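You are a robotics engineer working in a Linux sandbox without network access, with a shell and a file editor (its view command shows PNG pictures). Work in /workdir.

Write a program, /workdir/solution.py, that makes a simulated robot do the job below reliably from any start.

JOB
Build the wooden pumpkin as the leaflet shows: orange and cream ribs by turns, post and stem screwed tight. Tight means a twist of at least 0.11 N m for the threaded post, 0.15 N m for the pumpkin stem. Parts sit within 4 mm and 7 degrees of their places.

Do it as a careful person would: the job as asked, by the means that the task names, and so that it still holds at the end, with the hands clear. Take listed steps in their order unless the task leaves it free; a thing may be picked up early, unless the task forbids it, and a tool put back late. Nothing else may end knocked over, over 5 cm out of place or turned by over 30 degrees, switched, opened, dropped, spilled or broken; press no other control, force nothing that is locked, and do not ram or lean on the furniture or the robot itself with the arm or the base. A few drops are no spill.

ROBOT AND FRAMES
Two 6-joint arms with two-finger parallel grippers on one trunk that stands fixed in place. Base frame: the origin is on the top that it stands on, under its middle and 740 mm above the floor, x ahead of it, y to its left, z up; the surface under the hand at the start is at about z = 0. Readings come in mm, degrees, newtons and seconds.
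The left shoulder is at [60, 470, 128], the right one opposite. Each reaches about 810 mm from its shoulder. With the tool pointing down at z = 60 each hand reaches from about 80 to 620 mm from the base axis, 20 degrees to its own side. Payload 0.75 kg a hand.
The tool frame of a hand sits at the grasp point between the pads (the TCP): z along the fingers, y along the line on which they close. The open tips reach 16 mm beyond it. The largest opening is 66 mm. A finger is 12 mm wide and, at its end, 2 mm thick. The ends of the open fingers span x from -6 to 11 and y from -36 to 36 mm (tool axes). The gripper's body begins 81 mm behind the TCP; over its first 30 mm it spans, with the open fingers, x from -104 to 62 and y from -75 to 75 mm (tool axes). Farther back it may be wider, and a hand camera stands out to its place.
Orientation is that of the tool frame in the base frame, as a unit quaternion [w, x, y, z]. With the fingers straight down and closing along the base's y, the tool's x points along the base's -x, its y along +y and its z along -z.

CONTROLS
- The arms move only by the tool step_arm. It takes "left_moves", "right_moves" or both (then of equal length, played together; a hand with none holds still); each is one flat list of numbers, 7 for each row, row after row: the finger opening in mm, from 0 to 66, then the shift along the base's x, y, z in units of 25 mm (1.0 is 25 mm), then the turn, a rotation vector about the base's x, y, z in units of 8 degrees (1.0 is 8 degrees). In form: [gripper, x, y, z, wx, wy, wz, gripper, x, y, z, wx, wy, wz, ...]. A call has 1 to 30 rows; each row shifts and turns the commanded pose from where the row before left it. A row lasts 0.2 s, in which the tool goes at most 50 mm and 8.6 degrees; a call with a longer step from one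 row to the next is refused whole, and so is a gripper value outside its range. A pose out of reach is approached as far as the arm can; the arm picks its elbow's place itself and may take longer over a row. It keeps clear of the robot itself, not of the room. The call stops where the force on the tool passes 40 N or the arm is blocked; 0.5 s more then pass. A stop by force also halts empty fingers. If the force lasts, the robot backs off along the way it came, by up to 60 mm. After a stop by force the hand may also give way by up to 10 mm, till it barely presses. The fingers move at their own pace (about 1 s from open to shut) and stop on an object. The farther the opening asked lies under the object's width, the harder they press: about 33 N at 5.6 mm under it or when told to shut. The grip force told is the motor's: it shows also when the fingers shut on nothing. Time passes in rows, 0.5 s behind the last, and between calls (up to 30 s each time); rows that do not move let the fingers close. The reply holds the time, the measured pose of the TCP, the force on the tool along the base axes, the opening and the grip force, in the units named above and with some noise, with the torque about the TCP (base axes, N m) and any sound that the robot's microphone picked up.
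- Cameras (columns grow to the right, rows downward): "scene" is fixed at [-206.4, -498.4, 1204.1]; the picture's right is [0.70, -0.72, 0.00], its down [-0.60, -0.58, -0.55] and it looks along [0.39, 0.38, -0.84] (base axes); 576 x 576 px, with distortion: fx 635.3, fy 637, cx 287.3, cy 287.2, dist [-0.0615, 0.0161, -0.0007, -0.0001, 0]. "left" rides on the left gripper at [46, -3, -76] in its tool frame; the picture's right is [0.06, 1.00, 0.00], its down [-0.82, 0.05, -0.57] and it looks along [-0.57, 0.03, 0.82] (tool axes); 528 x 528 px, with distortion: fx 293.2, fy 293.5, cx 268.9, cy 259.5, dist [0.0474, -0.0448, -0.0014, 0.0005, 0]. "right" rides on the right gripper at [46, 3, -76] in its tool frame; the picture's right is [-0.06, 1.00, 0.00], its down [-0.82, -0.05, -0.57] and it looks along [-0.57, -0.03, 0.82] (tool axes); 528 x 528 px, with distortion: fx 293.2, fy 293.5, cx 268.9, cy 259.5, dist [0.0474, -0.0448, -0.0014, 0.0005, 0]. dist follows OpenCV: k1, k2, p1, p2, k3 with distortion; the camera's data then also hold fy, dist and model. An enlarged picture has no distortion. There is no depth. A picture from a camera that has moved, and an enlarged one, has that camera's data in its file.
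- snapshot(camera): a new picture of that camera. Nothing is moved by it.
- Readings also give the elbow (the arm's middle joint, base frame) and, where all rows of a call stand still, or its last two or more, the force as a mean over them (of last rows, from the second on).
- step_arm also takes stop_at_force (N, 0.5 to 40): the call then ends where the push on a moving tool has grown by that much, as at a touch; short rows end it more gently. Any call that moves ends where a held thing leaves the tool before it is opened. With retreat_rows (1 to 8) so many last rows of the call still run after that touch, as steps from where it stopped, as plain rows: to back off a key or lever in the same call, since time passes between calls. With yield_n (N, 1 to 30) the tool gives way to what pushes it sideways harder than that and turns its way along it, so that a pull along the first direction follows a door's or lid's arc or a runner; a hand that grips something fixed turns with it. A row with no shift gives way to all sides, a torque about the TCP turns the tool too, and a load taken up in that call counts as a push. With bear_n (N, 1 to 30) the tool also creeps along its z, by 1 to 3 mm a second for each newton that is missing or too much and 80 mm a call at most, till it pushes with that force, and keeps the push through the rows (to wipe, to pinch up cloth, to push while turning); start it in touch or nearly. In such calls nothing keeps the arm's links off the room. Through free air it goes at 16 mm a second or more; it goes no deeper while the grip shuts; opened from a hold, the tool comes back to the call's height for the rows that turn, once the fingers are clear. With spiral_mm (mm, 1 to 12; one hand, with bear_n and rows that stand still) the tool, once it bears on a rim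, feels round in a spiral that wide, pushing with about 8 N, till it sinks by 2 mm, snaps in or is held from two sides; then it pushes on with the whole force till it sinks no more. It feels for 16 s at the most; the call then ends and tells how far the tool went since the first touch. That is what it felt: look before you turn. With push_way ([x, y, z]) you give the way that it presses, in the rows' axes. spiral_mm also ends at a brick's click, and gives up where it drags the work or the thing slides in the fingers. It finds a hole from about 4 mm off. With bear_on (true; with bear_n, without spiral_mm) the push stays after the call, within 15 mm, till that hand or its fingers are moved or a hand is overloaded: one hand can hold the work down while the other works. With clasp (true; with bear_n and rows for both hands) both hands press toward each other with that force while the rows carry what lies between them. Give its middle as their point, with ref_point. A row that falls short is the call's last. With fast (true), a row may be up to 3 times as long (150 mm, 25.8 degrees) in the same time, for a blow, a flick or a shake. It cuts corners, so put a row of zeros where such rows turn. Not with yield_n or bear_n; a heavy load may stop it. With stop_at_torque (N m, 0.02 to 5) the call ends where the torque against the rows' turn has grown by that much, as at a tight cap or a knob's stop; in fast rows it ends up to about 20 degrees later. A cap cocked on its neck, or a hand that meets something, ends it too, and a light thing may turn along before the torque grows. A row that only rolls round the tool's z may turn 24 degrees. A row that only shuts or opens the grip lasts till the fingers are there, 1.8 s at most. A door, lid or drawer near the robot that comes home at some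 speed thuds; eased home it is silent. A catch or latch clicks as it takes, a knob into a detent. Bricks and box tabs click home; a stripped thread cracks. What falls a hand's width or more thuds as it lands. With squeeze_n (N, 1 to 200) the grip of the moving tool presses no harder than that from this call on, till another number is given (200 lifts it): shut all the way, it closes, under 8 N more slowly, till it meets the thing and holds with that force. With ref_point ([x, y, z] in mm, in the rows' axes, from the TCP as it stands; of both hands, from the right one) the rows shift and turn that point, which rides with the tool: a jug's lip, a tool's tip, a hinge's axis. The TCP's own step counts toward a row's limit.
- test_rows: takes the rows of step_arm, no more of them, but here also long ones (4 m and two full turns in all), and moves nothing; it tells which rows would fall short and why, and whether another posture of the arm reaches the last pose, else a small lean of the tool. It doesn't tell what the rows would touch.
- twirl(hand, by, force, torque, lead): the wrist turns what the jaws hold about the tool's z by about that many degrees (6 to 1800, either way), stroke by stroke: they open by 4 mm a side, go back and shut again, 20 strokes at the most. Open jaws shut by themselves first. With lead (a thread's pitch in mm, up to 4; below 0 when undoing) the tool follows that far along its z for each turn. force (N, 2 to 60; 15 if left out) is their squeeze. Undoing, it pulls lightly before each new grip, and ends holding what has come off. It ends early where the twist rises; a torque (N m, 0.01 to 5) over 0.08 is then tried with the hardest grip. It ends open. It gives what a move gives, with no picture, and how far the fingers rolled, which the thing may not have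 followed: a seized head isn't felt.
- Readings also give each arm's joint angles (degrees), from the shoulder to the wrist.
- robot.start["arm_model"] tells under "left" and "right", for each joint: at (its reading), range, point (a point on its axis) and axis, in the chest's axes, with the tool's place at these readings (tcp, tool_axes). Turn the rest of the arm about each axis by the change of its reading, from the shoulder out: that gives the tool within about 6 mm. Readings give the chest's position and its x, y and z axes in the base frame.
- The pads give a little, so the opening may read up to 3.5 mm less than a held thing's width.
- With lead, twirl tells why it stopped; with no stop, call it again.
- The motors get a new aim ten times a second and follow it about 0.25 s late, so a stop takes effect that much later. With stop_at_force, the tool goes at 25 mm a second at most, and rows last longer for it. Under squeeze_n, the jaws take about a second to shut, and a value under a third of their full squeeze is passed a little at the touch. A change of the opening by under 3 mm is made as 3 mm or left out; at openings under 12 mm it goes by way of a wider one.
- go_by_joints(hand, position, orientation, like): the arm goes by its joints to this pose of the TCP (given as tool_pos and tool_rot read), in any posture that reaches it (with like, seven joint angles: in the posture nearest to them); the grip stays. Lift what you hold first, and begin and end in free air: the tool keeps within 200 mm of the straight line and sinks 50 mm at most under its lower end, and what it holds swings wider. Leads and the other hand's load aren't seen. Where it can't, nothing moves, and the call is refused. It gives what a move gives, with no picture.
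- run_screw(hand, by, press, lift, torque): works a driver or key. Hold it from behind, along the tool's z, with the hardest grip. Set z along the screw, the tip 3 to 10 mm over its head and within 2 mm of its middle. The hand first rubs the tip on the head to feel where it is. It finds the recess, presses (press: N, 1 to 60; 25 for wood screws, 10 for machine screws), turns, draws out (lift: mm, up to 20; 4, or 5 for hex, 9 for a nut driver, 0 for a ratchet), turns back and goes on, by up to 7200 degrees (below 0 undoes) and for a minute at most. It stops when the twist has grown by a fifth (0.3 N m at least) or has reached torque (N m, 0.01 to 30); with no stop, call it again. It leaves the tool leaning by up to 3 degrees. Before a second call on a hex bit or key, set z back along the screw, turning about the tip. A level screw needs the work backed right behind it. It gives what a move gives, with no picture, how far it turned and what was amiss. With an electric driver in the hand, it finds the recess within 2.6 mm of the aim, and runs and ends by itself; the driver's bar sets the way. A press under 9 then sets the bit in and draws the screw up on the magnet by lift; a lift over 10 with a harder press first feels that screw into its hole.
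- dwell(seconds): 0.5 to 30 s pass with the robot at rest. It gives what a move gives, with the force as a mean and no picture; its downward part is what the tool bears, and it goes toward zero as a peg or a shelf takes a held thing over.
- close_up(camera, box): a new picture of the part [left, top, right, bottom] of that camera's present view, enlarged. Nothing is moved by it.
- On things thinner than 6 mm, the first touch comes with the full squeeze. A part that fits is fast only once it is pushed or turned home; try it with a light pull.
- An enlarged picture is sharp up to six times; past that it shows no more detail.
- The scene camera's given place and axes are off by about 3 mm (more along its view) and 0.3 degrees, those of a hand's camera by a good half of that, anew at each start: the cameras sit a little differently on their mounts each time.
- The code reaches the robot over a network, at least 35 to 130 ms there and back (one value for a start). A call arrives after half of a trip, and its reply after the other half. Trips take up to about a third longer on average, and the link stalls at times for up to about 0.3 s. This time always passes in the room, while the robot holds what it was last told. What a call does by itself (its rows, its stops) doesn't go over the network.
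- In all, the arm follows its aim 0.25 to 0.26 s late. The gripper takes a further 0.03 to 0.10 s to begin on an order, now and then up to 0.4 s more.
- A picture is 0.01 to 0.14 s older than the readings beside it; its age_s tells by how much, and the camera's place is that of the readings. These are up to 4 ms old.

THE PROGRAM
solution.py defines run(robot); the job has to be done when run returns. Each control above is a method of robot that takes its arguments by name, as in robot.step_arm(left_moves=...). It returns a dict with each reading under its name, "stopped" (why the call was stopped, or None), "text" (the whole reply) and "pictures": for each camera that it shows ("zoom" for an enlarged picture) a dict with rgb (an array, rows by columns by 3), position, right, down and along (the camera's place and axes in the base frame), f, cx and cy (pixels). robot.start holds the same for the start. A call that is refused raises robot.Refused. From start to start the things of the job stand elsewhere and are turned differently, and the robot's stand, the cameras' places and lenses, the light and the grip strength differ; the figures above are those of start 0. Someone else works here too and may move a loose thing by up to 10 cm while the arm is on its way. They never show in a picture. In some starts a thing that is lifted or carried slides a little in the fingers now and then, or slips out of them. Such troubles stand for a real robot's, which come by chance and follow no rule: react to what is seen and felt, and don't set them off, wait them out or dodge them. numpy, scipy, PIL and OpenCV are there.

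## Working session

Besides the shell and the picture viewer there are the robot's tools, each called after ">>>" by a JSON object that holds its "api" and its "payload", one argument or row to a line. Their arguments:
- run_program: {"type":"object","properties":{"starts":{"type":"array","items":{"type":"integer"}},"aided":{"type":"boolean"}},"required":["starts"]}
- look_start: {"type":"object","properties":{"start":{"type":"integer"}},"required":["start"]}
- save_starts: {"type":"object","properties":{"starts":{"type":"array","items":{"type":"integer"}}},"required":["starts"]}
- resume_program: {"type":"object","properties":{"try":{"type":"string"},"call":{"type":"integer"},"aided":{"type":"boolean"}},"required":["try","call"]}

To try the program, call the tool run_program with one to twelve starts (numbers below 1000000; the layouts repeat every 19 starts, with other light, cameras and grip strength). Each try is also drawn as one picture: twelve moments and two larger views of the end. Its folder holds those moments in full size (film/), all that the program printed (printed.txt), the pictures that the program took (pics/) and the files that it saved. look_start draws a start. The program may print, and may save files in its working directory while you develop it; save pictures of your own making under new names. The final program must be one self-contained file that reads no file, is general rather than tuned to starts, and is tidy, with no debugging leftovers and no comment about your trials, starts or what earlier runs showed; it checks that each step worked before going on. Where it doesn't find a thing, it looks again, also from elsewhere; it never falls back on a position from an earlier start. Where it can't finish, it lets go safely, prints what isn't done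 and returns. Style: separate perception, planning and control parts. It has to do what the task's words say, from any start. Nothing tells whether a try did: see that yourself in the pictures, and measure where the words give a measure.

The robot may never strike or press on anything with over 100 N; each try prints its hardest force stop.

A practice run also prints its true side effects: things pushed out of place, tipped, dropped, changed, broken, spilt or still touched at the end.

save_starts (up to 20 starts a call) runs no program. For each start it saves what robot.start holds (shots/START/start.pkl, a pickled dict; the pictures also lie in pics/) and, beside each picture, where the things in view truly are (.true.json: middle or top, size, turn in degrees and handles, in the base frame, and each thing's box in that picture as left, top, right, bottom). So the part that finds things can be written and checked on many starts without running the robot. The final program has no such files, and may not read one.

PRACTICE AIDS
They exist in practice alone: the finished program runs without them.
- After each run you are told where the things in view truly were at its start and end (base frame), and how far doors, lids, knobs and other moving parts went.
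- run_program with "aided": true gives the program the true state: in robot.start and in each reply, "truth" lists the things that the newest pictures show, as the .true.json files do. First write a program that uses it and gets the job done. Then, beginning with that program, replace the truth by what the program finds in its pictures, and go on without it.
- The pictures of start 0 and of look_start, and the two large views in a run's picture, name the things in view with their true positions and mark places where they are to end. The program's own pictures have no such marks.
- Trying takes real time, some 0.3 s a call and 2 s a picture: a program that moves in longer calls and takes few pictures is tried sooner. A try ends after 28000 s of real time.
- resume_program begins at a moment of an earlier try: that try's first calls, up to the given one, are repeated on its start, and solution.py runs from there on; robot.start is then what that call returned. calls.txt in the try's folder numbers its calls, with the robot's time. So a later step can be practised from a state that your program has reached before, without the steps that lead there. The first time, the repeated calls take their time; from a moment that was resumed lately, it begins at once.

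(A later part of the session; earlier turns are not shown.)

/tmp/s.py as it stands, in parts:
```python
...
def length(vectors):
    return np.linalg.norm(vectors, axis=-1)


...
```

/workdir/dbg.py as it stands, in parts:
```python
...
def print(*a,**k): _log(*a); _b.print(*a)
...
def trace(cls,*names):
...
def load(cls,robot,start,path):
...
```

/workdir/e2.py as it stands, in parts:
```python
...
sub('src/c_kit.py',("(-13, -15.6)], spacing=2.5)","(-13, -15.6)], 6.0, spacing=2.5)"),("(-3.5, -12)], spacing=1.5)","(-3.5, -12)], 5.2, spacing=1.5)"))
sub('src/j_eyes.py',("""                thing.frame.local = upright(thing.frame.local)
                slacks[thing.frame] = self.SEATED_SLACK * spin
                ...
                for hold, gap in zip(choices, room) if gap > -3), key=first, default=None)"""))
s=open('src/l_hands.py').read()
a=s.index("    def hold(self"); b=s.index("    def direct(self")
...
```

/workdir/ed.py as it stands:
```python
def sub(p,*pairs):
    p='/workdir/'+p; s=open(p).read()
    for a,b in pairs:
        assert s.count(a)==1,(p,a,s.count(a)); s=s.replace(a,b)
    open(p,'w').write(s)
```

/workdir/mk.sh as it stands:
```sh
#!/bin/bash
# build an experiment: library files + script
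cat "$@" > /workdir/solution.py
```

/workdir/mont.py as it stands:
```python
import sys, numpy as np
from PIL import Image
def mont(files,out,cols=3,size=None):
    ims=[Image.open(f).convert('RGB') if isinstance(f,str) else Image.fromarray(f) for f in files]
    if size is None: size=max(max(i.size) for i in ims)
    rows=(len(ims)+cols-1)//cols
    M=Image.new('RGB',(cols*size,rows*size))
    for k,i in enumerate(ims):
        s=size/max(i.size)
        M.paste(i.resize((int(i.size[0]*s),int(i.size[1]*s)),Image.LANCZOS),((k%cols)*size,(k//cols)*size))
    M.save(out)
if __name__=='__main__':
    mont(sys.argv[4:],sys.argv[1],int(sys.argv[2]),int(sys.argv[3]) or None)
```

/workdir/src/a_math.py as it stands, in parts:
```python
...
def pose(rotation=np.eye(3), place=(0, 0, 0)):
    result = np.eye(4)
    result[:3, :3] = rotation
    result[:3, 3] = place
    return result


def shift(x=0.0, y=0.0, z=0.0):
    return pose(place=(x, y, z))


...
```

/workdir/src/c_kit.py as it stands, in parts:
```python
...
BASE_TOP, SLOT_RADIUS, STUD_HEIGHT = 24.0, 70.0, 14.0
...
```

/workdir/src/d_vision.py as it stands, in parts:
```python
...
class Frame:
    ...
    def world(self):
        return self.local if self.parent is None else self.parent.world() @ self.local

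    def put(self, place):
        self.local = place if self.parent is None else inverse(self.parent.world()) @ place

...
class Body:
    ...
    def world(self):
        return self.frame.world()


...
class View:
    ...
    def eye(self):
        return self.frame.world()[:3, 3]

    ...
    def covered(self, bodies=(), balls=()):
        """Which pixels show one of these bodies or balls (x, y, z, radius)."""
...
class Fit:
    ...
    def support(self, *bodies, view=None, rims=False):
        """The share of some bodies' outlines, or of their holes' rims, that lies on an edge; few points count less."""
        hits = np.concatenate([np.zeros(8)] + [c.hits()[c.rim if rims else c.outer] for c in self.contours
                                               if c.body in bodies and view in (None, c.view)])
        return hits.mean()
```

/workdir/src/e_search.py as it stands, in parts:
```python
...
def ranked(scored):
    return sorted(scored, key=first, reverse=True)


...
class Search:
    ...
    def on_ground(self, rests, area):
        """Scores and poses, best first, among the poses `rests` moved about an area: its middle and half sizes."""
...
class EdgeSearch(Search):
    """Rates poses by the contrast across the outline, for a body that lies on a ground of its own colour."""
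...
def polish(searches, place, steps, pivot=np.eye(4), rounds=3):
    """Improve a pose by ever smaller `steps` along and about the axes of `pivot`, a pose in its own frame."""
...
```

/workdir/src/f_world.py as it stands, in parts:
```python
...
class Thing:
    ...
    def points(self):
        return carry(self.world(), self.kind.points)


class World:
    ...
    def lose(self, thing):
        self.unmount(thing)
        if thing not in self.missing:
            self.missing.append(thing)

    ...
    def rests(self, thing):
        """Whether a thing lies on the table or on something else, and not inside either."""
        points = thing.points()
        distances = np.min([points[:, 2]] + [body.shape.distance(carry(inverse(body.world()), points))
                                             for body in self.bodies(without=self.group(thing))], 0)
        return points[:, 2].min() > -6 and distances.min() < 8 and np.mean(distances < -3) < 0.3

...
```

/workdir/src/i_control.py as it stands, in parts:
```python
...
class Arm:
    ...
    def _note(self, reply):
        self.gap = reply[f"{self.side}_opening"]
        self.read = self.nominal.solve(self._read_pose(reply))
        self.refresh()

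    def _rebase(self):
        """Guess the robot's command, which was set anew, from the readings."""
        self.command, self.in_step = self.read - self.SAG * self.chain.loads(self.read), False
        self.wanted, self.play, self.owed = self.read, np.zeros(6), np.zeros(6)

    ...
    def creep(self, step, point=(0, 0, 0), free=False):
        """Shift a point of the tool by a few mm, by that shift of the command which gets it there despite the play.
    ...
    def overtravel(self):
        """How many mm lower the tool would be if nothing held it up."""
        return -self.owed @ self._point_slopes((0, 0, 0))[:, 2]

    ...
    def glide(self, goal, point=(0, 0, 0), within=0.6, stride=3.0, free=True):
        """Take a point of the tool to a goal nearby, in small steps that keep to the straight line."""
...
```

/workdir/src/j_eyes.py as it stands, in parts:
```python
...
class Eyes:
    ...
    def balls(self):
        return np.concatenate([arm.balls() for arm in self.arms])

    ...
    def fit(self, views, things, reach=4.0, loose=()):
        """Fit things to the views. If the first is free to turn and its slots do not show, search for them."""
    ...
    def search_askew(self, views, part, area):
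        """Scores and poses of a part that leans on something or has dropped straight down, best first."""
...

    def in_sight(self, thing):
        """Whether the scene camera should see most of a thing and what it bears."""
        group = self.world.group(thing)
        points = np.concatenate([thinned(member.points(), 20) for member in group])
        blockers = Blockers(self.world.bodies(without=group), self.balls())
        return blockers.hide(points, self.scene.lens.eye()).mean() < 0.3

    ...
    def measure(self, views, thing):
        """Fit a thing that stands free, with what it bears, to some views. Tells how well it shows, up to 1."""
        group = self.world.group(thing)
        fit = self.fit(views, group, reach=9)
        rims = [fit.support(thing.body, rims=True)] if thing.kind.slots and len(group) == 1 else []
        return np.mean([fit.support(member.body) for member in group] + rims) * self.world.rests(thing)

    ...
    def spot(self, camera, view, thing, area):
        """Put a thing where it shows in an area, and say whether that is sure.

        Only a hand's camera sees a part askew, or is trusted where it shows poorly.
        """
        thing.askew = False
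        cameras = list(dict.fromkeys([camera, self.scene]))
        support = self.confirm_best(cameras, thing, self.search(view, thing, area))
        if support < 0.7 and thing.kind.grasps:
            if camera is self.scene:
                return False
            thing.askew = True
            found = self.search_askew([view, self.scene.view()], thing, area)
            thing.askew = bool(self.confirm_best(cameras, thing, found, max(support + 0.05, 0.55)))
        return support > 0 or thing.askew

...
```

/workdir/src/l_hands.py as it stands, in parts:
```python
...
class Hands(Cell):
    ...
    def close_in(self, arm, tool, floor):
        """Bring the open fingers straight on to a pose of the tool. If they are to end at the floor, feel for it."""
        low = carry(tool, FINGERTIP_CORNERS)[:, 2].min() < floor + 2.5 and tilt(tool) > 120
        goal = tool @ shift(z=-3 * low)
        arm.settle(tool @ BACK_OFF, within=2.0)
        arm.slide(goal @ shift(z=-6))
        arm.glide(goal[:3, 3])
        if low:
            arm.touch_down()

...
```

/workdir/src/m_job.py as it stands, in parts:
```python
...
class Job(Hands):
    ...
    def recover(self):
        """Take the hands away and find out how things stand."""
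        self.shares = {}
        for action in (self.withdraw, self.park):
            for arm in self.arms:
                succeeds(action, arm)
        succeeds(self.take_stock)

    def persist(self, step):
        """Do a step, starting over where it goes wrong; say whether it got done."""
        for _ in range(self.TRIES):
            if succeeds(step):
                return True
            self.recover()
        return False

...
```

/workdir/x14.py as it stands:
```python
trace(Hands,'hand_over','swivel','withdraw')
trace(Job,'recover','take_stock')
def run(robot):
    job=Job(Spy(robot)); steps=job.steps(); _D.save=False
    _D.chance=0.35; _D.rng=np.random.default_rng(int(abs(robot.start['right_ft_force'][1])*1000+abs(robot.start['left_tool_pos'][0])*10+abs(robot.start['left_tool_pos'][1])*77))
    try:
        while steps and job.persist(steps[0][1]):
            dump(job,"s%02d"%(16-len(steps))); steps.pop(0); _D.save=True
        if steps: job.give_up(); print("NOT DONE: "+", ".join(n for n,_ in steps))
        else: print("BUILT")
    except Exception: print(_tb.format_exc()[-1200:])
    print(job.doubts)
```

```bash
cd /workdir && python3 - <<'E'
from ed import sub
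sub('src/j_eyes.py',('''    def in_sight(self, thing):''','''    def search_on_base(self, part):
        """Scores and poses, best first, of a part that lies on the base and has its colour."""
        base = self.world.base
        if part.material != base.material or base in self.world.missing:
            return []
        view = self.scene.view(base.points(), margin=50)
        search = EdgeSearch(view, part.frame, [part.body], view.covered(balls=self.balls()))
        found = search.on_ground([shift(z=BASE_TOP) @ rest for rest in part.kind.rests],
                                 (base.world()[:2, 3], (170, 170)))
        return ranked(polish([search], place, (2, 2, 0, 0, 0, 3), pose(place[:3, :3].T, part.body.shape.middle))
                      for score, place in found[:6] if score > 0.6)

    def in_sight(self, thing):'''),
('''            found = self.search_askew([view, self.scene.view()], thing, area)
''','''            found = self.search_on_base(thing) or self.search_askew([view, self.scene.view()], thing, area)
'''),
('''np.mean([fit.support(member.body) for member in group] + rims) * self.world.rests(thing)''',
 '''np.mean([fit.support(*member.bodies) for member in group] + rims) * self.world.rests(thing)'''))
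E
cat dbg.py; cat x13.py; cat ev.sh; grep -n "" runs/049_start213/calls.txt | sed -n 120,170p | cut -c1-120
```

```text
# ---- development aids ----
import time as _time, pickle as _pickle, os as _os, traceback as _tb
np.set_printoptions(linewidth=220, suppress=True, precision=2)
class _D: fuse=None; drops=0; chance=0; rng=np.random.default_rng(1); n=0; truth={}; t0=_time.process_time(); clock=0; pics=0; log=[]; cell=None; save=True; seen={}; watch=('green crown','threaded post','pumpkin stem','round pumpkin base')
import builtins as _b
def _log(*a):
    with open('log.txt','a') as f: _b.print(*a,file=f)
def print(*a,**k): _log(*a); _b.print(*a)
def say(*a): _log(f"[{_D.n:3d} {_D.clock:5.0f}s cpu{_time.process_time()-_D.t0:4.0f}]", *a)
class Spy:
    def __init__(s, robot): s.r=robot; s.start=robot.start; s.Refused=robot.Refused; s._truth(robot.start)
    def _truth(s, r):
        t=r.get('truth')
        if t:
            _D.truth=t['things'] if isinstance(t,dict) else t
            for x in _D.truth:
                if x['name'] in _D.watch:
                    now=(*np.round(x['centre']).astype(int).tolist(),round(x['yaw']),round(x['tilt'])); old=_D.seen.get(x['name'],(9999,)*5)
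                    if now[3]!=old[3] or np.abs(np.subtract(now,old)).max()>1: _D.seen[x['name']]=now; say('      TRUE',x['name'],now)
    def _sabotage(s,name,k):
        key=next((a for a in k if a.endswith('_moves')),None)
        arm=_D.cell and key and next(a for a in _D.cell.arms if key.startswith(a.side))
        if name!='step_arm' or not arm or not arm.part or _D.fuse is None or k[key][0]>1: return None
        rows=len(k[key])//7
        if _D.fuse>=rows: _D.fuse-=rows; return None
        head=k[key][:7*_D.fuse]; _D.fuse=None; _D.drops+=1; wide=min(66.0,arm.gap+6)
        mv=k[key][len(head):len(head)+14]; mv[0::7]=[wide]*(len(mv)//7)
        s.r.step_arm(**{key:(head+mv)[-210:]}); s.r.step_arm(**{key:[wide,0,0,0,0,0,0]}); z=-arm.tool.world()[:3,2]
        r=s.r.step_arm(**{key:[0.0,0,0,0,0,0,0]}); _D.n+=2; r['stopped']='SABOTAGE '+arm.part.name+f' at {arm.part.world()[:3,3].round()}'
        return r
    def __getattr__(s, name):
        def call(**k):
            r=s._sabotage(name,k) or getattr(s.r,name)(**k); _D.n+=1; _D.clock=r.get('clock',_D.clock); s._truth(r); _D.last=r
            if 'right_ft_torque' in r: _D.move=r
            if r.get('stopped'): say('STOPPED',name,r['stopped'])
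            for a in r:
                if a not in('stopped','text','truth','pictures','taken','clock') and not a.startswith(('left_','right_','chest')) and 'joints allow' not in a and 'times;' not in a: say('NOTE',name,a,':',r[a])
            return r
        return call
def _overlay(fit,view,size=528):
    im=view.rgb.copy(); 
    for c in fit.contours:
        if c.view is not view: continue
        uv=view.project(c.points,c.body.world())
        for p,o in zip(uv,c.hits()): cv2.circle(im,tuple(np.round(p*16).astype(int)),14,(0,255,0) if o else (255,0,255),-1,cv2.LINE_AA,4)
    return cv2.resize(im,(size,size),interpolation=cv2.INTER_AREA)
_Fit=Fit
class Fit(_Fit):
    def __init__(s,views,bodies,slacks,blockers,reach=6.0):
        _Fit.__init__(s,views,bodies,slacks,blockers,reach)
        names={}
        if _D.cell:
            names={t.frame:t.name for t in _D.cell.world.things}
            for a in _D.cell.arms: names[a.tool]=a.side; names[a.pads]='pads'
        _D.pics+=1; tag=f'f{_D.n:04d}_{_D.pics}'
        big=[(names.get(f,'cam'),c) for f,c in zip(s.frames,s.changes) if np.abs(c).max()>0.6]
        say('  fit',tag,' '.join(f"{names.get(b.frame,'?').split()[-1]}:"+'/'.join(f'{s.support(b,view=v):.2f}' for v in views) for b in bodies if b.material),'|',' '.join(f'{n}{np.round(c,1)}' for n,c in big))
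        for b in bodies:
            cs=[c for c in s.contours if c.body is b and c.rim.any()]
            if cs and len(bodies)<3 or cs and b.material=='green' and b.frame in slacks and np.min(slacks[b.frame])>3: say('  rims',tag,names.get(b.frame,'?'),*[f'{c.view.size[0]}:'+np.array2string(np.percentile(c.contrast[c.rim]*(np.abs(c.misses())<c.tolerance)[c.rim],[25,50,75])) for c in cs],round(s.support(b,rims=True),2))
        if _D.save: cv2.imwrite(tag+'.jpg',np.hstack([_overlay(s,v) for v in views])[...,::-1],[cv2.IMWRITE_JPEG_QUALITY,88])
_cell_init=Cell.__init__
def _ci(s,robot): _D.cell=s; _cell_init(s,robot)
Cell.__init__=_ci
def trace(cls,*names):
    for name in names:
        def wrap_(f,name=name):
            def g(s,*a,**k):
                say(name,*[getattr(x,'name',getattr(x,'side','')) for x in (s,*a) if hasattr(x,'name') or hasattr(x,'side')])
                try: return f(s,*a,**k)
                except Trouble as e: say('TROUBLE in',name,':',e); raise
            return g
        setattr(cls,name,wrap_(getattr(cls,name)))
def truth(*words):
    for t in _D.truth:
        if any(w in t['name'] for w in words): say('  truth',t['name'],t['centre'],'yaw',t['yaw'],'tilt',t['tilt'],t['foot_top_z'])
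def show_world(cell):
    for t in cell.world.things:
        if t.frame.parent is None: say('  world',t.name,t.world()[:3,3],round(bearing(t.world()[:,0]),1),'MISSING' if t in cell.world.missing else '')
_learn=Calibration.learn
def _le(s,*a):
    _learn(s,*a); say('  calib',np.array([length(w@to_twist(b@s.chain.tool(s.true(r))@s.mount)) for r,b,w in s.sightings]),s.values[[1,2,3,4,5,18,19,20,21,22,23]])
Calibration.learn=_le
def dump(cell,name):
    """checkpoint of the program's knowledge"""
    w=cell.world; frames=[t.frame for t in w.things]+[a.pads for a in cell.arms]
    st=dict(things=[(t.frame.local,None if t.frame.parent is None else frames.index(t.frame.parent)) for t in w.things],missing=[w.things.index(t) for t in w.missing],
        fixtures=w.fixtures[3:] and [(b.shape.facets[0][0][:,:2],b.shape.far) for b in w.fixtures[3:]],scene=cell.eyes.scene.frame.local,
        arms=[dict(d={k:getattr(a,k) for k in('fix','opening','command','in_step','wanted','play','most_play','owed','read','gap')},cal=a.calibration.values,pads=a.pads.local,colour=cell.eyes.cameras[a].lens.table_colour,
                   part=a.part and w.things.index(a.part),grasp=a.grasp and tuple(a.grasp)) for a in cell.arms],mounted={w.things.index(t):x for t,x in w.mounted.items()},shares={w.things.index(t):x for t,x in cell.shares.items()})
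    _pickle.dump(st,open(name+'.pkl','wb')); say('CHECKPOINT',name,'call',_D.n)
def load(cls,robot,start,path):
    spy=Spy(robot); spy.start=_pickle.load(open(f'/workdir/shots/{start}/start.pkl','rb')); cell=cls(spy); st=_pickle.load(open(path,'rb'))
    w=cell.world; frames=[t.frame for t in w.things]+[a.pads for a in cell.arms]
    for t,(l,p) in zip(w.things,st['things']): t.frame.local=l; t.frame.parent=None if p is None else frames[p]
    w.missing=[w.things[k] for k in st['missing']]
    for o,h in st['fixtures']: w.place_leaflet(o)
    cell.eyes.scene.frame.local=st['scene']; w.mounted={w.things[k]:x for k,x in st['mounted'].items()}; cell.shares={w.things[k]:x for k,x in st['shares'].items()}
    for a,d in zip(cell.arms,st['arms']):
        a.__dict__.update(d['d']); a.calibration.adopt(np.r_[d['cal'],np.zeros(24-len(d['cal']))]); a.pads.local=d['pads']; cell.eyes.cameras[a].lens.table_colour=d['colour']
        a.part=None if d['part'] is None else w.things[d['part']]; a.grasp=d['grasp'] and Grasp(*(*d['grasp'],True)[:4]); a.refresh()
    return cell
_creep=Arm.creep; _D.creeps=[]
def _cr(s,step,point=(0,0,0),free=False):
    c0,r0,p0=s.command,s.read,carry(s.tool.world(),point); _creep(s,step,point,free)
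    _D.creeps.append((_D.n,s.side,free,c0,r0,s.command,s.read,np.array(step,float),carry(s.tool.world(),point)-p0,s.most_play))
    if len(_D.creeps)%20==0: _pickle.dump(_D.creeps,open('creeps.pkl','wb'))
Arm.creep=_cr
def after(cls,name,show):
    f=getattr(cls,name)
    def g(s,*a,**k):
        n=_D.n; r=f(s,*a,**k); t=show(s,r,_D.n-n,*a,**k)
        if t: say(*t)
        return r
    setattr(cls,name,g)
def _rel(part,onto,seat): return to_twist(inverse(onto.world()@seat)@part.world())
after(Hands,'gauge',lambda s,sup,n,part,onto,seat,loose=():('   gauge',s.offset(part,onto,seat),_rel(part,onto,seat)[3:],f'sup {sup:.2f}',*[to_twist(a.pads.local) for a in s.arms if a.part]))
after(Hands,'press_in',lambda s,r,n,arm,*a:('   pressed',round(r,1),'calls',n,_D.move[arm.side+'_ft_force'],arm.most_play))
after(Hands,'off_seat',lambda s,r,n,part,onto,seat:('   OFFSEAT',part.name,r))
def _yaw(n): return next((t['yaw'] for t in _D.truth if t['name']==n),np.nan)
def _true_crown(): return wrap(_yaw('green crown')-_yaw('orange rib'),90)
after(Job,'crown_bearing',lambda s,r,n:('   CROWN',round(r,1),'true',_true_crown()))
after(Hands,'screw_down',lambda s,r,n,part,*a:('   SCREWED',part.name,round(r,3)))
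after(Planner,'route',lambda s,r,n,part,*a:('   ROUTE',part.name,r and [(l.arm.side,round(float(l.cost),1),np.round(l.grasp.place[:3,3]).tolist(),round(180-tilt(l.grasp.place))) for l in r]))
after(Eyes,'confirm',lambda s,r,n,cam,t,p,least=0:('   confirm',[c.name for c in cam],t.name,round(float(r),2),'askew' if t.askew else '',t.world()[:3,3],round(tilt(t.world()))))
after(Hands,'stroke',lambda s,r,n,arm,fr:('   stroke',round(r[0],3),r[1],'friction',round(fr,3),'calls',n,'gap',arm.gap))
after(Arm,'take',lambda s,r,n,*a:('   took',s.gap,_D.move[s.side+'_finger_force']))
trace(Hands,'pick','hover','release','screw_down')
def _fuse(s,r,n,part,g):
    _D.fuse=int(_D.rng.integers(2,75)) if _D.rng.random()<_D.chance and not getattr(part,'dropped',0) else None
    if _D.fuse: part.dropped=1
after(Arm,'take',_fuse)
def _found(s,r,n,cam,view,t,area):
    if r and t.kind.grasps:
        mid=carry(t.world(),t.body.shape.middle); near=[x for x in _D.truth if t.name.split()[-1] in x['name']]
        x=min(near,key=lambda x:length(x['centre']-mid),default=None)
        return ('   SPOT',cam.name,t.name,'askew' if t.askew else '',mid.round(),round(tilt(t.world())),'true',x and (x['centre'],x['tilt'],x['foot_top_z']))
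after(Eyes,'spot',_found)
_rate=Search.rate
def _hr(s,arm,holder,by):
    out=[]
    def rate(x,p,b): r=_rate(x,p,b); out.append(r.round(2)); return r
    Search.rate=rate
    try: r=_has(s,arm,holder,by)
    finally: Search.rate=_rate
    say('   RISEN',holder.name,r,*out); return r
_has=Eyes.has_risen; Eyes.has_risen=_hr

_succ=succeeds
def succeeds(action,*a):
    def act(*a):
        try: action(*a)
        except Trouble: raise
        except Exception: print('ERROR',_tb.format_exc()[-900:]); raise
    return _succ(act,*a)
after(Eyes,'absent',lambda s,r,n,t:('   ABSENT',[p.name for p in r],'in sight',sum(s.in_sight(p) for p in s.world.group(t)[1:])))
trace(Hands,'pick','hover','release','screw_down','hand_over','swivel','withdraw')
def _tr(n): 
    return next(((t['yaw'],t['centre'][2]) for t in _D.truth if t['name']==n),None)
after(Arm,'roll',lambda s,r,n,*a,**k:('     roll',round(s.command[5],1),round(s.read[5],1),'tq',round(r,3),'gap',s.gap,'F',_D.move[s.side+'_finger_force'],s.force,[_tr(n) for n in _D.watch]) if s.opening==0 else None)
_D.watch=('green crown','threaded post','pumpkin stem','round pumpkin base')
def run(robot):
    job=load(Job,robot,10,'/workdir/runs/033_start10/s10.pkl'); w=job.world
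    try:
        job.mount(w.stem,w.post,[STEM_SEAT]); job.crown_bearing(); dump(job,'stem')
        job.screw_down(w.stem,w.post,STEM_TWIST); job.crown_bearing()
    except Exception: print(_tb.format_exc()[-600:])
    print(('.'*70+'\n')*0)
#!/bin/bash
# events of a run: ev.sh 044_start5 [from-line-pattern]
grep -E "^Trouble|Traceback|Error|STOPPED|SPOT|ROUTE|CHECKPOINT|TROUBLE|hand_over|NOTE.*heard" runs/$1/log.txt | grep -v "^Trouble" | sed -E 's/ +[0-9]+s cpu +[0-9]+\] +/] /' | awk -v a=${2:-50} -v b=${3:-99999} '{n=$0; gsub(/^\[ */,"",n); n=n+0; if(n>=a && n<=b) print}' | cut -c1-${W:-175}
120:120 209.7 s close_up
121:121 211.3 s step_arm
122:122 212.3 s step_arm
123:123 213.3 s step_arm
124:124 214.3 s step_arm
125:125 214.4 s close_up
126:126 214.5 s close_up
127:127 214.6 s close_up
128:128 215.8 s step_arm
129:129 216.7 s step_arm
130:130 217.7 s step_arm
131:131 219.1 s step_arm
132:132 220.1 s step_arm
133:133 221.9 s step_arm
134:134 222.7 s go_by_joints
135:135 228.7 s step_arm
136:136 233.9 s step_arm
137:137 238.9 s step_arm
138:138 239.0 s close_up
139:139 239.1 s close_up
140:140 239.4 s close_up
141:141 239.6 s close_up
142:142 239.8 s close_up
143:143 239.9 s close_up
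144:144 241.1 s step_arm
145:145 241.2 s snapshot
146:146 241.3 s close_up
147:147 244.1 s step_arm
148:148 247.7 s step_arm
149:149 247.8 s snapshot
150:150 247.9 s close_up
151:151 250.5 s step_arm
152:152 253.7 s step_arm
153:153 253.8 s snapshot
154:154 253.9 s close_up
155:155 257.9 s step_arm
156:156 261.7 s step_arm
157:157 261.8 s snapshot
158:158 261.9 s close_up
159:159 262.1 s snapshot
160:160 266.3 s close_up
161:161 266.4 s close_up
162:162 268.8 s step_arm
163:163 274.8 s step_arm
164:164 274.9 s snapshot
165:165 275.0 s close_up
166:166 275.1 s snapshot
167:167 281.9 s step_arm
168:168 282.0 s snapshot
169:169 282.1 s close_up
170:170 282.2 s snapshot
```

```bash
cd /workdir && cat src/i_control.py; ./ev.sh 049_start213 50 200
```

```text
# =====================================================================================
# Control
# =====================================================================================

class Trouble(Exception):
    """A step did not work."""


class Stop(Trouble):
    """The robot has ended a move early."""


class Arm:
    """Moves one arm. Poses and postures are true ones; the joints' play is taken up ahead of each move."""
    USUAL_PLAY = np.array([0.25, 0.5, 0.3, 0.05, 0.05, 0.2])
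    SAG = np.array([0, 0.14, 0.13, 0.5, 0.5, 0])
    SHIFTS = np.mgrid[-1:1.01:0.2, -1:1.01:0.2, -1:1.01:0.2].reshape(3, -1).T
    ROWS, ROW_MM, ROW_DEGREES = 30, 34.0, 7.0

    def __init__(self, robot, side):
        self.robot, self.side, start = robot, side, robot.start
        self.nominal = Chain(start["arm_model"][side], np.array(start["chest position"]))
        mount = inverse(self._read_pose(start)) @ picture_pose(start["pictures"][side])
        self.calibration = Calibration(self.nominal, mount)
        self.chain, self.tool, self.fix = self.calibration.chain, Frame(np.eye(4)), np.eye(4)
        self.pads, self.eye = Frame(np.eye(4), self.tool), Frame(np.eye(4), self.tool)
        self.part = self.grasp = None
        self.opening, self.most_play = OPEN, self.USUAL_PLAY
        self._note(start)
        self._rebase()

    def _read_pose(self, reply):
        w, x, y, z = reply[f"{self.side}_tool_rot"]
        return pose(Rotation.from_quat([x, y, z, w]).as_matrix(), reply[f"{self.side}_tool_pos"])

    def _note(self, reply):
        self.gap = reply[f"{self.side}_opening"]
        self.read = self.nominal.solve(self._read_pose(reply))
        self.refresh()

    def _rebase(self):
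        """Guess the robot's command, which was set anew, from the readings."""
        self.command, self.in_step = self.read - self.SAG * self.chain.loads(self.read), False
        self.wanted, self.play, self.owed = self.read, np.zeros(6), np.zeros(6)

    def fall_in_step(self):
        """Make the guessed command the robot's own, so that single joints can be moved alone. Needs free air."""
        if not self.in_step:
            self._rebase()
            tool = self.nominal.tool(self.command)
            try:
                self._note(self.robot.go_by_joints(
                    hand=self.side, position=tool[:3, 3].tolist(), like=np.insert(self.command, 2, 0).tolist(),
                    orientation=np.roll(Rotation.from_matrix(tool[:3, :3]).as_quat(), 1).tolist()))
                self.in_step = True
            except self.robot.Refused:
                pass

    def refresh(self):
        self.joints = self.calibration.true(self.read)
        self.tool.local, self.eye.local = self.fix @ self.chain.tool(self.joints), self.calibration.mount

    def keep_fit(self):
        """Keep what a fit has found of the tool's pose, for the moves nearby."""
        self.fix = self.tool.local @ inverse(self.chain.tool(self.joints))

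    def balls(self):
        balls = arm_balls(self.chain, self.joints, self.gap)
        return placed(balls, self.fix)

    def follow(self, path, room=None, pace=1.0):
        """Go through a dense row of postures, slowly at its ends and where there is little room."""
        tools = self.chain.tool(path)
        turns = Rotation.from_matrix(tools[1:, :3, :3] @ np.swapaxes(tools[:-1, :3, :3], 1, 2)).magnitude() / DEG
        steps = np.maximum(length(np.diff(tools[:, :3, 3], axis=0)), turns * self.ROW_MM / self.ROW_DEGREES) + 1e-6
        gone = np.cumsum(steps) - steps / 2
        speeds = np.minimum(pace * self.ROW_MM, 4 + 0.6 * np.minimum(gone, steps.sum() - gone))
        if room is not None:
            speeds = np.minimum(speeds, np.maximum(6, 1.1 * minimum_filter1d(room, 15)[1:]))
        times = np.r_[0, np.cumsum(steps / speeds)]
        moments = np.linspace(0, times[-1], int(times[-1]) + 2)[1:]
        postures = self.calibration.read(np.array([np.interp(moments, times, joint) for joint in path.T]).T)
        self.ease()
        for group in np.array_split(postures, 1 + len(postures) // (self.ROWS - 1)):
            self._play([self._row(posture) for posture in group] + [self._row(group[-1])])

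    def _row(self, wanted):
        play = np.clip(self.play + 6 * (wanted - self.wanted), -self.most_play, self.most_play)
        command = self.command + wanted - self.wanted + play - self.play
        self.wanted, self.play = wanted, play
        return self._row_to(command)

    def _row_to(self, command):
        before, after = self.nominal.tool([self.command, command])
        self.command = command
        spin = Rotation.from_matrix(after[:3, :3] @ before[:3, :3].T).as_rotvec() / DEG
        return [self.opening, *(after[:3, 3] - before[:3, 3]) / 25, *spin / 8]

    def _play(self, rows):
        try:
            reply = self.robot.step_arm(**{f"{self.side}_moves": [float(value) for row in rows for value in row]})
        except self.robot.Refused as refusal:
            self._rebase()
            raise Trouble(f"the {self.side} arm refused a move: {refusal}") from None
        self._note(reply)
        short = any("out of reach" in key for key in reply)
        if reply["stopped"] or short:
            self._rebase()
        if self.part and not self.holding():
            raise Trouble(f"the {self.part.name} slipped out of the {self.side} hand")
        if reply["stopped"] or short:
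            raise Stop(f"the {self.side} arm stopped: {reply['stopped'] or 'out of reach'}")
        return reply

    def holding(self):
        return self.gap > self.grasp.width - max(3.5, 0.3 * self.grasp.width)

    def grip(self, opening):
        if opening != self.opening:
            self.opening = opening
            self._play([[opening, 0, 0, 0, 0, 0, 0]])

    def take(self, part, grasp):
        """Shut the fingers on a part, which rides on the hand from then on."""
        self.grip(0.0)
        self.grasp = grasp
        if not self.holding() or self.gap > grasp.width + 3:
            self.grip(opening_for(grasp))
            raise Trouble(f"the {self.side} hand missed the {part.name}")
        self.part, self.pads.local = part, np.eye(4)
        part.frame.parent, part.frame.local = self.pads, inverse(grasp.place)

    def let_go(self):
        self.part = None
        self.grip(opening_for(self.grasp))

    def in_hand(self):
        """The pose of the held part in the tool frame."""
        return self.pads.local @ self.part.frame.local

    def held_grasp(self):
        return self.grasp._replace(place=inverse(self.in_hand()))

    def slide(self, place, pace=0.4):
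        """Take the tool straight to a pose."""
        path = straight(self.chain, self.chain.tool(self.joints), inverse(self.fix) @ place)
        room = self.chain.room(path)
        if room.min() < min(room[0], -2.5) or np.abs(np.diff(path, axis=0)).max() > 20:
            raise Trouble(f"the {self.side} arm can't go straight there")
        self.follow(path, pace=pace)

    def _joint_slopes(self):
        """How far the commanded joints turn for each mm that the command shifts."""
        start = self.nominal.tool(self.command)
        return self.nominal.solve(np.array([shift(*way) @ start for way in np.eye(3)])) - self.command

    def _point_slopes(self, point):
        """How far a point of the tool goes for each degree of each joint."""
        links = self.chain.links(self.joints)
        return np.cross(self.chain.axes(links), carry(links[5], point) - links[:, :3, 3]) * DEG

    def _shift_command(self, by):
        self.command = self.nominal.solve(shift(*by) @ self.nominal.tool(self.command))
        self._play([[self.opening, *by / 25, 0, 0, 0], [self.opening] + [0] * 6])
        self.wanted = self.read

    def creep(self, step, point=(0, 0, 0), free=False):
        """Shift a point of the tool by a few mm, by that shift of the command which gets it there despite the play.

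        What a blocked tool fails to do is owed, and makes it press. In `free` air the step tells how large the play is.
        """
        joint_slopes, point_slopes, by = self._joint_slopes(), self._point_slopes(point), np.array(step, float)
        for span in (10, 2):
            shifts = by + span * self.SHIFTS
            strains = self.play + shifts @ joint_slopes
            moves = strains - np.clip(strains, -self.most_play, self.most_play)
            best = np.argmin(length(moves @ point_slopes - step) ** 2 + 0.004 * length(shifts - step) ** 2)
            by = shifts[best]
        before, swing = self.read, (strains[best] - moves[best] - self.play) / self.most_play
        self.play = strains[best] - moves[best]
        self._shift_command(by)
        short = moves[best] - (self.read - before)
        blocked = not free and (self.read - before) @ point_slopes @ step < 0.5 * length(step) ** 2
        self.owed = (self.owed + short) * blocked
        if free:
            self.play = self.play / self.most_play
            self.most_play = np.clip(self.most_play + 0.5 * short * swing / (swing ** 2 + 2), 0.03, 1.0)
            self.play = self.play * self.most_play

    def overtravel(self):
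        """How many mm lower the tool would be if nothing held it up."""
        return -self.owed @ self._point_slopes((0, 0, 0))[:, 2]

    def touch_down(self, most=9.0):
        """Go on along the fingers till their tips rest lightly on something."""
        start = self.tool.world()
        for depth in np.arange(1.5, most + 1, 1.5):
            miss = carry(start, depth * UP) - self.tool.world()[:3, 3]
            self.creep(miss * min(1, 2 / length(miss)))
            if self.overtravel() > 2:
                break
        self.ease()

    def ease(self):
        """Take most of the pressure off."""
        by, strain = -0.5 * self.owed @ self._point_slopes((0, 0, 0)), self.play + self.owed
        self.owed, self.wanted = np.zeros(6), self.read
        if length(by) > 1.5:
            self.play = np.clip(strain + by @ self._joint_slopes(), -self.most_play, self.most_play)
            self._shift_command(by)

    def roll(self, to, step=20.0):
        """Turn the last joint alone to an angle. Gives the torque that it then bears, friction included."""
        count = int(abs(to - self.command[5]) / step) + 1
        commands = [np.r_[self.command[:5], angle] for angle in np.linspace(self.command[5], to, count + 1)[1:]]
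        reply = self._play([[self.opening, 0, 0, 0, *self._row_to(command)[4:]] for command in commands])
        return -self.tool.world()[:3, 2] @ reply[f"{self.side}_ft_torque"]

    def glide(self, goal, point=(0, 0, 0), within=0.6, stride=3.0, free=True):
        """Take a point of the tool to a goal nearby, in small steps that keep to the straight line."""
        start = carry(self.tool.world(), point)
        count = int(length(goal - start) / stride) + 1
        for part in [*np.arange(1, count) / count, *np.ones(6)]:
            miss = start + part * (goal - start) - carry(self.tool.world(), point)
            if part == 1 and length(miss * [1, 1, 0.5]) < within:
                return
            self.creep(miss * min(1, 1.5 * stride / length(miss)), point, free)

    def settle(self, place, point=(0, 0, 0), within=0.6):
        """Bring the tool to a pose nearby, most precisely at one of its points."""
        off = to_twist(inverse(self.tool.world()) @ place)
        if length(off[3:]) > 1.3 or length(off[:3]) > 12:
            self.slide(place, pace=0.25)
        self.glide(carry(place, point), point, within, stride=6.0)


[ 51] CHECKPOINT s00 call 51
[ 51] ROUTE post [('left', 1.9, [0.0, 0.0, 114.0], 30)]
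[ 89] STOPPED step_arm SABOTAGE post at [230. -46.  53.]
[100] ROUTE post [('left', 1.0, [0.0, 0.0, 114.0], 30)]
[131] STOPPED step_arm stopped in row 2 (left hand): the held thing left the tool; the commanded pose is now the measured one
[195] SPOT right post askew [ 551. -252.   68.] 50 true ([259.0, -38.0, 34.0], 90, [22.0, 46.0])
[195] ROUTE post [('right', 10.9, [8.0, 0.0, 75.0], 75)]
```

```bash
cd /workdir && cat > x15.py <<'E'
trace(Hands,'hand_over','swivel','withdraw')
trace(Job,'recover','take_stock')
def run(robot):
    job=load(Job,robot,213%19,'/workdir/runs/049_start213/s00.pkl'); w=job.world
    for a in job.arms: a.fix=np.eye(4); a._note(robot.start); a._rebase(); a.opening=a.gap
    w.lose(w.post); w.post.frame.put(shift(230,-46,53))
    job.recover()
    print(job.persist(job.fit_post))
E
./mk.sh src/[a-y]_*.py dbg.py x15.py; sed -n 134,137p runs/049_start213/calls.txt
```

```text
134 222.7 s go_by_joints
135 228.7 s step_arm
136 233.9 s step_arm
137 238.9 s step_arm
```

>>> {"api": "resume_program", "payload": {
  "try": "049_start213",
  "call": 137,
  "aided": true
}}

```text
start 213: the program ran to its end; ended at 519 s after 238 calls; force stops 0; side effects: none; picture: runs/050_start213/film.png
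truly, at the start (base frame, mm): round pumpkin base middle [226.0, -47.0, 19.0], turned -63.0 degrees; orange rib middle [405.0, 426.0, 78.0], turned 164.0 degrees; cream rib middle [381.0, 341.0, 78.0], turned 164.0 degrees; orange rib middle [393.0, 383.0, 78.0], turned 164.0 degrees; cream rib middle [474.0, -237.0, 78.0], turned -168.0 degrees; orange rib middle [465.0, -194.0, 78.0], turned -168.0 degrees; cream rib middle [369.0, 298.0, 78.0], turned 164.0 degrees; orange rib middle [483.0, -280.0, 78.0], turned -168.0 degrees; cream rib middle [492.0, -324.0, 78.0], turned -168.0 degrees; green crown middle [303.0, 141.0, 11.0], turned -120.0 degrees; wooden leaf middle [113.0, -254.0, 43.0], turned 180.0 degrees; wooden leaf middle [113.0, -298.0, 43.0], turned 180.0 degrees; threaded post middle [351.0, 258.0, 81.0], turned 74.0 degrees; pumpkin stem middle [214.0, -215.0, 22.0], turned 63.0 degrees; long rib rack middle [375.0, 343.0, 11.0], turned -106.0 degrees; short rib rack middle [472.0, -260.0, 11.0], turned -78.0 degrees
truly, at the end (base frame, mm): round pumpkin base middle [225.0, -44.0, 19.0], turned -63.0 degrees; orange rib middle [405.0, 426.0, 78.0], turned 164.0 degrees; cream rib middle [381.0, 341.0, 78.0], turned 164.0 degrees; orange rib middle [393.0, 383.0, 78.0], turned 164.0 degrees; cream rib middle [474.0, -237.0, 78.0], turned -168.0 degrees; orange rib middle [465.0, -194.0, 78.0], turned -168.0 degrees; cream rib middle [369.0, 298.0, 78.0], turned 164.0 degrees; orange rib middle [483.0, -280.0, 78.0], turned -168.0 degrees; cream rib middle [492.0, -324.0, 78.0], turned -168.0 degrees; green crown middle [303.0, 141.0, 11.0], turned -120.0 degrees; wooden leaf middle [113.0, -254.0, 43.0], turned 180.0 degrees; wooden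 leaf middle [113.0, -298.0, 43.0], turned 180.0 degrees; threaded post middle [225.0, -44.0, 99.0], turned -146.0 degrees; pumpkin stem middle [214.0, -215.0, 22.0], turned 63.0 degrees; leaf block middle [136.0, -276.0, 11.0], turned -90.0 degrees; short rib rack middle [472.0, -260.0, 11.0], turned -78.0 degrees
True
```

```bash
cd /workdir && grep -vE "TRUE|  fit|rims|NOTE" runs/050_start213/log.txt | cut -c1-200 | head -60
```

```text
[  0     0s cpu   0] recover
[  0     0s cpu   0] withdraw left
[  1   240s cpu   0] withdraw right
[  4   243s cpu   0] take_stock
[  5   243s cpu   0]    confirm ['scene'] base 0.9  [228.46 -44.9   24.  ] 0
[  6   243s cpu   0]    confirm ['scene'] long rack 0.75  [378.77 342.31  -0.  ] 0
[  7   243s cpu   1]    confirm ['scene'] short rack 0.73  [ 474.69 -261.31   -0.  ] 0
[  8   243s cpu   1]    confirm ['scene'] leaf block 0.77  [ 139.72 -277.03   -0.  ] 0
[  9   243s cpu   1]    confirm ['scene'] crown 0.92  [306.59 140.19  -0.  ] 0
[ 10   243s cpu   1]    confirm ['scene'] stem 0.93  [ 216.92 -216.07    0.  ] 0
[ 27   264s cpu   3]    confirm ['right', 'scene'] post 0.92 askew [ 264.35 -113.69   33.81] 89
[ 27   264s cpu   3]    SPOT right post askew [263. -51.  34.] 89 true ([259.0, -38.0, 34.0], 90, [22.0, 46.0])
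[ 27   264s cpu   3]    ROUTE post [('left', 8.7, [8.0, 0.0, 75.0], 60)]
[ 27   264s cpu   3] pick post
[ 45   295s cpu   4]    took 18.5 33.2
[ 52   302s cpu   4] hover left base
[ 58   318s cpu   5]    gauge [-0.91  0.95 17.93] [ 0.11  0.07 -0.15] sup 0.93 [ 2.22 -0.07 -0.26  0.02  0.75 -0.12]
[ 64   321s cpu   5]    gauge [ 1.16 -0.02  5.53] [ 0.24  0.18 -0.08] sup 0.92 [ 2.19 -0.06 -0.32  0.25  0.73 -0.22]
[ 73   331s cpu   5]    pressed 8.4 calls 9 [0.9, -1.1, 8.2] [0.24 0.5  0.34 0.04 0.07 0.2 ]
[ 76   331s cpu   5]    gauge [ 0.08 -0.21 -8.13] [ 0.03 -0.13  0.98] sup 0.95 [ 2.36 -0.03 -0.36  0.54 -0.38 -0.39]
[ 76   331s cpu   5] release left
[ 82   335s cpu   5]    gauge [  0.05  -0.15 -13.65] [ 0.07 -0.06  0.  ] sup 0.95
[ 82   335s cpu   5]    OFFSEAT post [-0.03 -0.15  0.35  0.07 -0.06  0.  ]
[ 82   335s cpu   5] screw_down post base
[105   368s cpu   6]    gauge [-0.08 -0.2  -8.11] [ 0.24 -0.4   0.  ] sup 0.91
[129   394s cpu   6]    stroke 0.027 False friction 0.117 calls 19 gap 18.5
[133   400s cpu   6]    gauge [-0.09 -0.18 -9.1 ] [ 0.26 -0.42  0.  ] sup 0.87
[156   425s cpu   6]    stroke 0.034 False friction 0.117 calls 19 gap 18.5
[160   430s cpu   6]    gauge [ -0.02  -0.2  -10.14] [ 0.27 -0.44  0.  ] sup 0.84
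[184   457s cpu   6]    stroke 0.034 False friction 0.117 calls 19 gap 18.5
[188   462s cpu   7]    gauge [ -0.05  -0.16 -11.17] [ 0.26 -0.45  0.  ] sup 0.86
[210   486s cpu   7]    stroke 0.024 False friction 0.117 calls 19 gap 18.5
[214   491s cpu   7]    gauge [ -0.04  -0.17 -12.4 ] [ 0.28 -0.46  0.  ] sup 0.85
[232   510s cpu   7]    stroke 0.234 True friction 0.117 calls 14 gap 18.2
[238   519s cpu   7]    gauge [  0.1   -0.19 -13.77] [-0.22 -0.04  0.  ] sup 0.93
[238   519s cpu   7]    OFFSEAT post [ 0.   -0.21  0.23 -0.22 -0.04  0.  ]
[238   519s cpu   7]    SCREWED post 0.234
True
```

```bash
cd /workdir && grep -vE "rims|NOTE" runs/049_start212/log.txt | awk '{n=$0; gsub(/^\[ */,"",n); n=n+0; if(n>=1270 && n<=1312) print}' | cut -c1-220 | tail -50
```

```text
[1270  1657s cpu 106]       TRUE green crown (241, -22, 169, -56, 1)
[1271  1658s cpu 106]       TRUE green crown (241, -22, 167, -56, 1)
[1272  1659s cpu 106]       TRUE green crown (242, -22, 165, -56, 1)
[1273  1660s cpu 106]       TRUE green crown (241, -22, 161, -56, 1)
[1274  1661s cpu 106]       TRUE green crown (241, -22, 157, -56, 0)
[1275  1662s cpu 106]       TRUE green crown (241, -22, 154, -56, 0)
[1278  1665s cpu 106]    pressed 24.8 calls 14 [-0.1, -0.1, 9.9] [0.35 0.69 0.41 0.22 0.04 0.27]
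[1281  1665s cpu 107]   fit f1281_255 crown:0.00/0.90/0.63 base:0.38/0.89/0.20 rib:0.65/0.85/0.56 rib:0.76/0.00/0.00 rib:0.00/0.76/0.80 rib:0.00/0.87/0.38 rib:0.00/0.82/0.65 rib:0.75/0.00/0.74 rib:0.80/0.81/0.62 rib:0.00
[1281  1665s cpu 107]    gauge [ -0.    -0.92 -24.49] [ 0.87 -1.16 -0.36] sup 0.81 [ 0.42  0.22 -2.2   0.38 -2.08  0.74]
[1281  1665s cpu 107] release left
[1287  1670s cpu 107]   fit f1287_256 crown:0.00/0.92/0.84 base:0.38/0.84/0.00 rib:0.65/0.58/0.68 rib:0.79/0.22/0.35 rib:0.00/0.86/0.79 rib:0.00/0.74/0.74 rib:0.00/0.84/0.65 rib:0.71/0.68/0.73 rib:0.80/0.80/0.69 rib:0.00
[1287  1670s cpu 107]    gauge [  0.1   -1.03 -24.45] [ 0.31 -0.86 -0.05] sup 0.91
[1287  1670s cpu 107]    OFFSEAT crown [ 1.02 -0.47 -0.44  0.31 -0.86 -0.05]
[1287  1670s cpu 107] CHECKPOINT s10 call 1287
[1287  1670s cpu 108]    ROUTE stem [('right', 14.5, [7.0, 0.0, 14.0], 105), ('left', 1.0, [0.0, 0.0, 25.0], 20)]
[1287  1670s cpu 108] pick stem
[1289  1674s cpu 108]   fit f1289_257 stem:0.76 | stem[-0.   0.4 -3.6  0.6 -0.  -0. ] right[ 1.7 -0.   6.4 -0.   0.2  0. ]
[1293  1683s cpu 108]   fit f1293_258 stem:0.65 | stem[-0.  -0.1  2.4 -0.5  0.  -0. ] right[-0.7 -0.3  1.1  0.1  0.3  0.1]
[1305  1696s cpu 108]       TRUE pumpkin stem (155, -162, 11, 64, 97)
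[1305  1696s cpu 108] STOPPED step_arm stopped in row 1 (right hand): the force on the tool passed its limit at 55 N (the readings are from after the stop); the commanded pose is now the measured one
[1305  1696s cpu 108] TROUBLE in pick : the right arm stopped: stopped in row 1 (right hand): the force on the tool passed its limit at 55 N (the readings are from after the stop); the commanded pose is now the measured 
[1305  1696s cpu 108] recover
[1305  1696s cpu 108] withdraw left
[1305  1696s cpu 108] withdraw right
[1311  1713s cpu 109] take_stock
[1312  1713s cpu 109]   fit f1312_259 base:0.89 rib:0.92 rib:0.90 rib:0.90 rib:0.77 rib:0.94 rib:0.93 rib:0.92 rib:0.92 post:0.91 crown:0.92 | base[-0.5  0.6 -0.  -0.   0.  -0.6] orange rib[0.  0.  0.1 0.1 0.1 0.9] orang
[1312  1713s cpu 109]    confirm ['scene'] base 0.9  [239.81 -33.42  24.  ] 0
```

```bash
cd /workdir && sed -n 1287,1308p runs/049_start212/calls.txt | cut -c1-200; python3 - <<'E'
import pickle,numpy as np
np.set_printoptions(precision=2,suppress=True,linewidth=200)
for c in pickle.load(open('runs/049_start212/creeps.pkl','rb')):
    if 1290<=c[0]<=1306: print(c[0],c[1],c[2],'step',c[7],'went',c[8],'read',c[6])
E
ls runs/049_start212/ | grep -E "f12(89|93)"; grep -E "TRUE pumpkin stem" runs/049_start212/log.txt | head -8
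```

```text
1287 1670.0 s close_up
1288 1674.1 s step_arm
1289 1674.2 s close_up
1290 1675.4 s step_arm
1291 1679.2 s step_arm
1292 1682.9 s step_arm
1293 1683.0 s close_up
1294 1684.8 s step_arm
1295 1685.8 s step_arm
1296 1686.8 s step_arm
1297 1687.8 s step_arm
1298 1688.8 s step_arm
1299 1689.8 s step_arm
1300 1690.7 s step_arm
1301 1691.7 s step_arm
1302 1692.7 s step_arm
1303 1693.7 s step_arm
1304 1694.7 s step_arm
1305 1695.9 s step_arm
1306 1696.9 s step_arm
1307 1698.7 s step_arm
1308 1704.4 s step_arm
1295 right True step [-0.07  1.38 -1.64] went [ 0.82  2.53 -1.21] read [ 65.88   0.12 135.18  15.    33.26  73.77]
1296 right True step [-0.96  0.22 -2.07] went [ 0.1   1.12 -0.86] read [ 66.08   0.08 135.64  15.24  31.98  73.39]
1297 right True step [-1.07 -0.9  -1.21] went [-0.05 -0.24  0.12] read [ 66.08  -0.16 136.04  15.51  31.36  73.13]
1298 right True step [-1.02 -0.65 -1.33] went [ 0.02 -0.01  0.  ] read [ 66.07  -0.21 136.12  15.6   31.21  73.15]
1299 right True step [-1.04 -0.64 -1.33] went [ 0.03 -0.13  0.11] read [ 66.1   -0.39 136.4   15.71  30.75  73.15]
1300 right True step [-1.07 -0.51 -1.44] went [-0.08 -0.11  0.11] read [ 66.09  -0.47 136.52  15.84  30.61  73.03]
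1301 right True step [-0.99 -0.4  -1.55] went [ 0.04 -0.03  0.01] read [ 66.12  -0.62 136.79  15.96  30.12  73.03]
1302 right False step [-0.04  0.46 -1.43] went [ 0.1 -0.  -0. ] read [ 66.1   -0.61 136.78  15.97  30.12  73.01]
1303 right False step [-0.12  0.62 -1.9 ] went [0.02 0.19 0.11] read [ 66.1   -0.64 136.82  16.08  30.01  72.91]
f1289_257.jpg
f1293_258.jpg
[  0     0s cpu   0]       TRUE pumpkin stem (209, -186, 22, 104, 0)
[544   717s cpu  47]       TRUE pumpkin stem (155, -166, 11, 61, 97)
[1305  1696s cpu 108]       TRUE pumpkin stem (155, -162, 11, 64, 97)
[1331  1739s cpu 110]       TRUE pumpkin stem (157, -161, 11, 64, 98)
[1332  1740s cpu 110]       TRUE pumpkin stem (156, -162, 13, 64, 98)
[1333  1741s cpu 110]       TRUE pumpkin stem (157, -161, 17, 64, 98)
[1334  1742s cpu 110]       TRUE pumpkin stem (157, -160, 19, 64, 98)
[1335  1743s cpu 110]       TRUE pumpkin stem (157, -161, 21, 64, 98)
```

```bash
cd /workdir && python3 mont.py m.jpg 2 528 runs/049_start212/f1289_257.jpg runs/049_start212/f1293_258.jpg; ./ev.sh 049_start212 500 600; ./ev.sh 049_start212 1305 1400
```

```text
[520] CHECKPOINT s03 call 520
[520] ROUTE orange rib [('right', 1.8, [-8.0, 0.0, 117.0], 20)]
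[544] STOPPED step_arm SABOTAGE orange rib at [ 363. -255.   50.]
[544] TROUBLE in hover : the orange rib slipped out of the right hand
[560] SPOT scene stem  [ 153. -178.   10.] 96 true ([155.0, -166.0, 11.0], 97, [-9.0, 30.0])
[570] SPOT right stem  [ 149. -177.   10.] 96 true ([155.0, -166.0, 11.0], 97, [-9.0, 30.0])
[576] SPOT right orange rib askew [ 248. -262.   26.] 99 true ([255.0, -250.0, 23.0], 99, [-8.0, 53.0])
[576] ROUTE orange rib [('right', 10.4, [22.0, -14.0, 27.0], 90), ('left', 2.0, [-8.0, 0.0, 117.0], 30)]
[598] hand_over orange rib
[1305] STOPPED step_arm stopped in row 1 (right hand): the force on the tool passed its limit at 55 N (the readings are from after the stop); the commanded pose is now the mea
[1305] TROUBLE in pick : the right arm stopped: stopped in row 1 (right hand): the force on the tool passed its limit at 55 N (the readings are from after the stop); the comma
[1314] ROUTE stem [('right', 14.7, [7.0, 0.0, 14.0], 105), ('left', 1.0, [0.0, 0.0, 25.0], 20)]
[1338] hand_over stem
```

View /workdir/m.jpg

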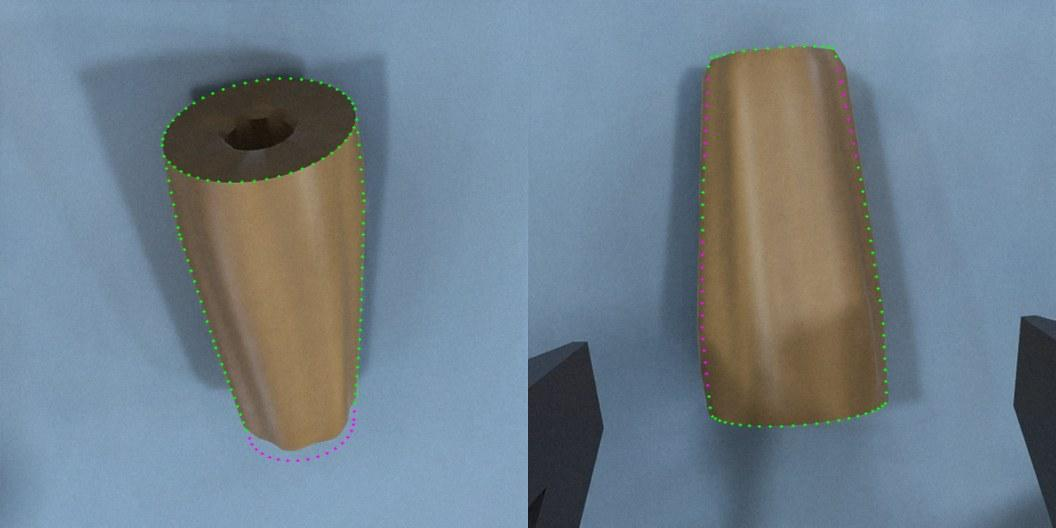

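```bash
cd /workdir && python3 - <<'E'
from ed import sub
sub('src/i_control.py',('''            self.creep(miss * min(1, 1.5 * stride / length(miss)), point, free)
''','''            self.creep(miss * min(1, 1.5 * stride / length(miss)), point, free)
            if self.overtravel() > 3:
                return
'''),('''in small steps that keep to the straight line."""''','''in small steps on the straight line, unless it is held up."""'''))
sub('src/l_hands.py',('''        arm.glide(goal[:3, 3])
        if low''','''        arm.glide(goal[:3, 3], free=not low)
        if low'''))
E
./mk.sh src/[a-y]_*.py dbg.py x14.py; cat src/*.py > /tmp/s.py; awk 'length>120' /tmp/s.py; python3 lint.py /tmp/s.py; cat rep.sh
```

```text
unused run 2546
undefined set()
#!/bin/bash
# short report of runs: rep.sh 033
for d in runs/$1_*; do f=$d/log.txt; [ -f $f ] || f=$d/printed.txt; echo "== $d: $(grep -c CHECKPOINT $f) steps; $(grep -E '^(BUILT|NOT DONE)' $f | cut -c1-80)"; grep -E "^Trouble|Traceback|Error|STOPPED|CROWN|SCREWED|hand_over|swivel|SPOT (left|right)" $f | sed -E 's/ +[0-9]+s cpu +[0-9]+\] +/] /' | cut -c1-150 | head -${2:-14}; done
```

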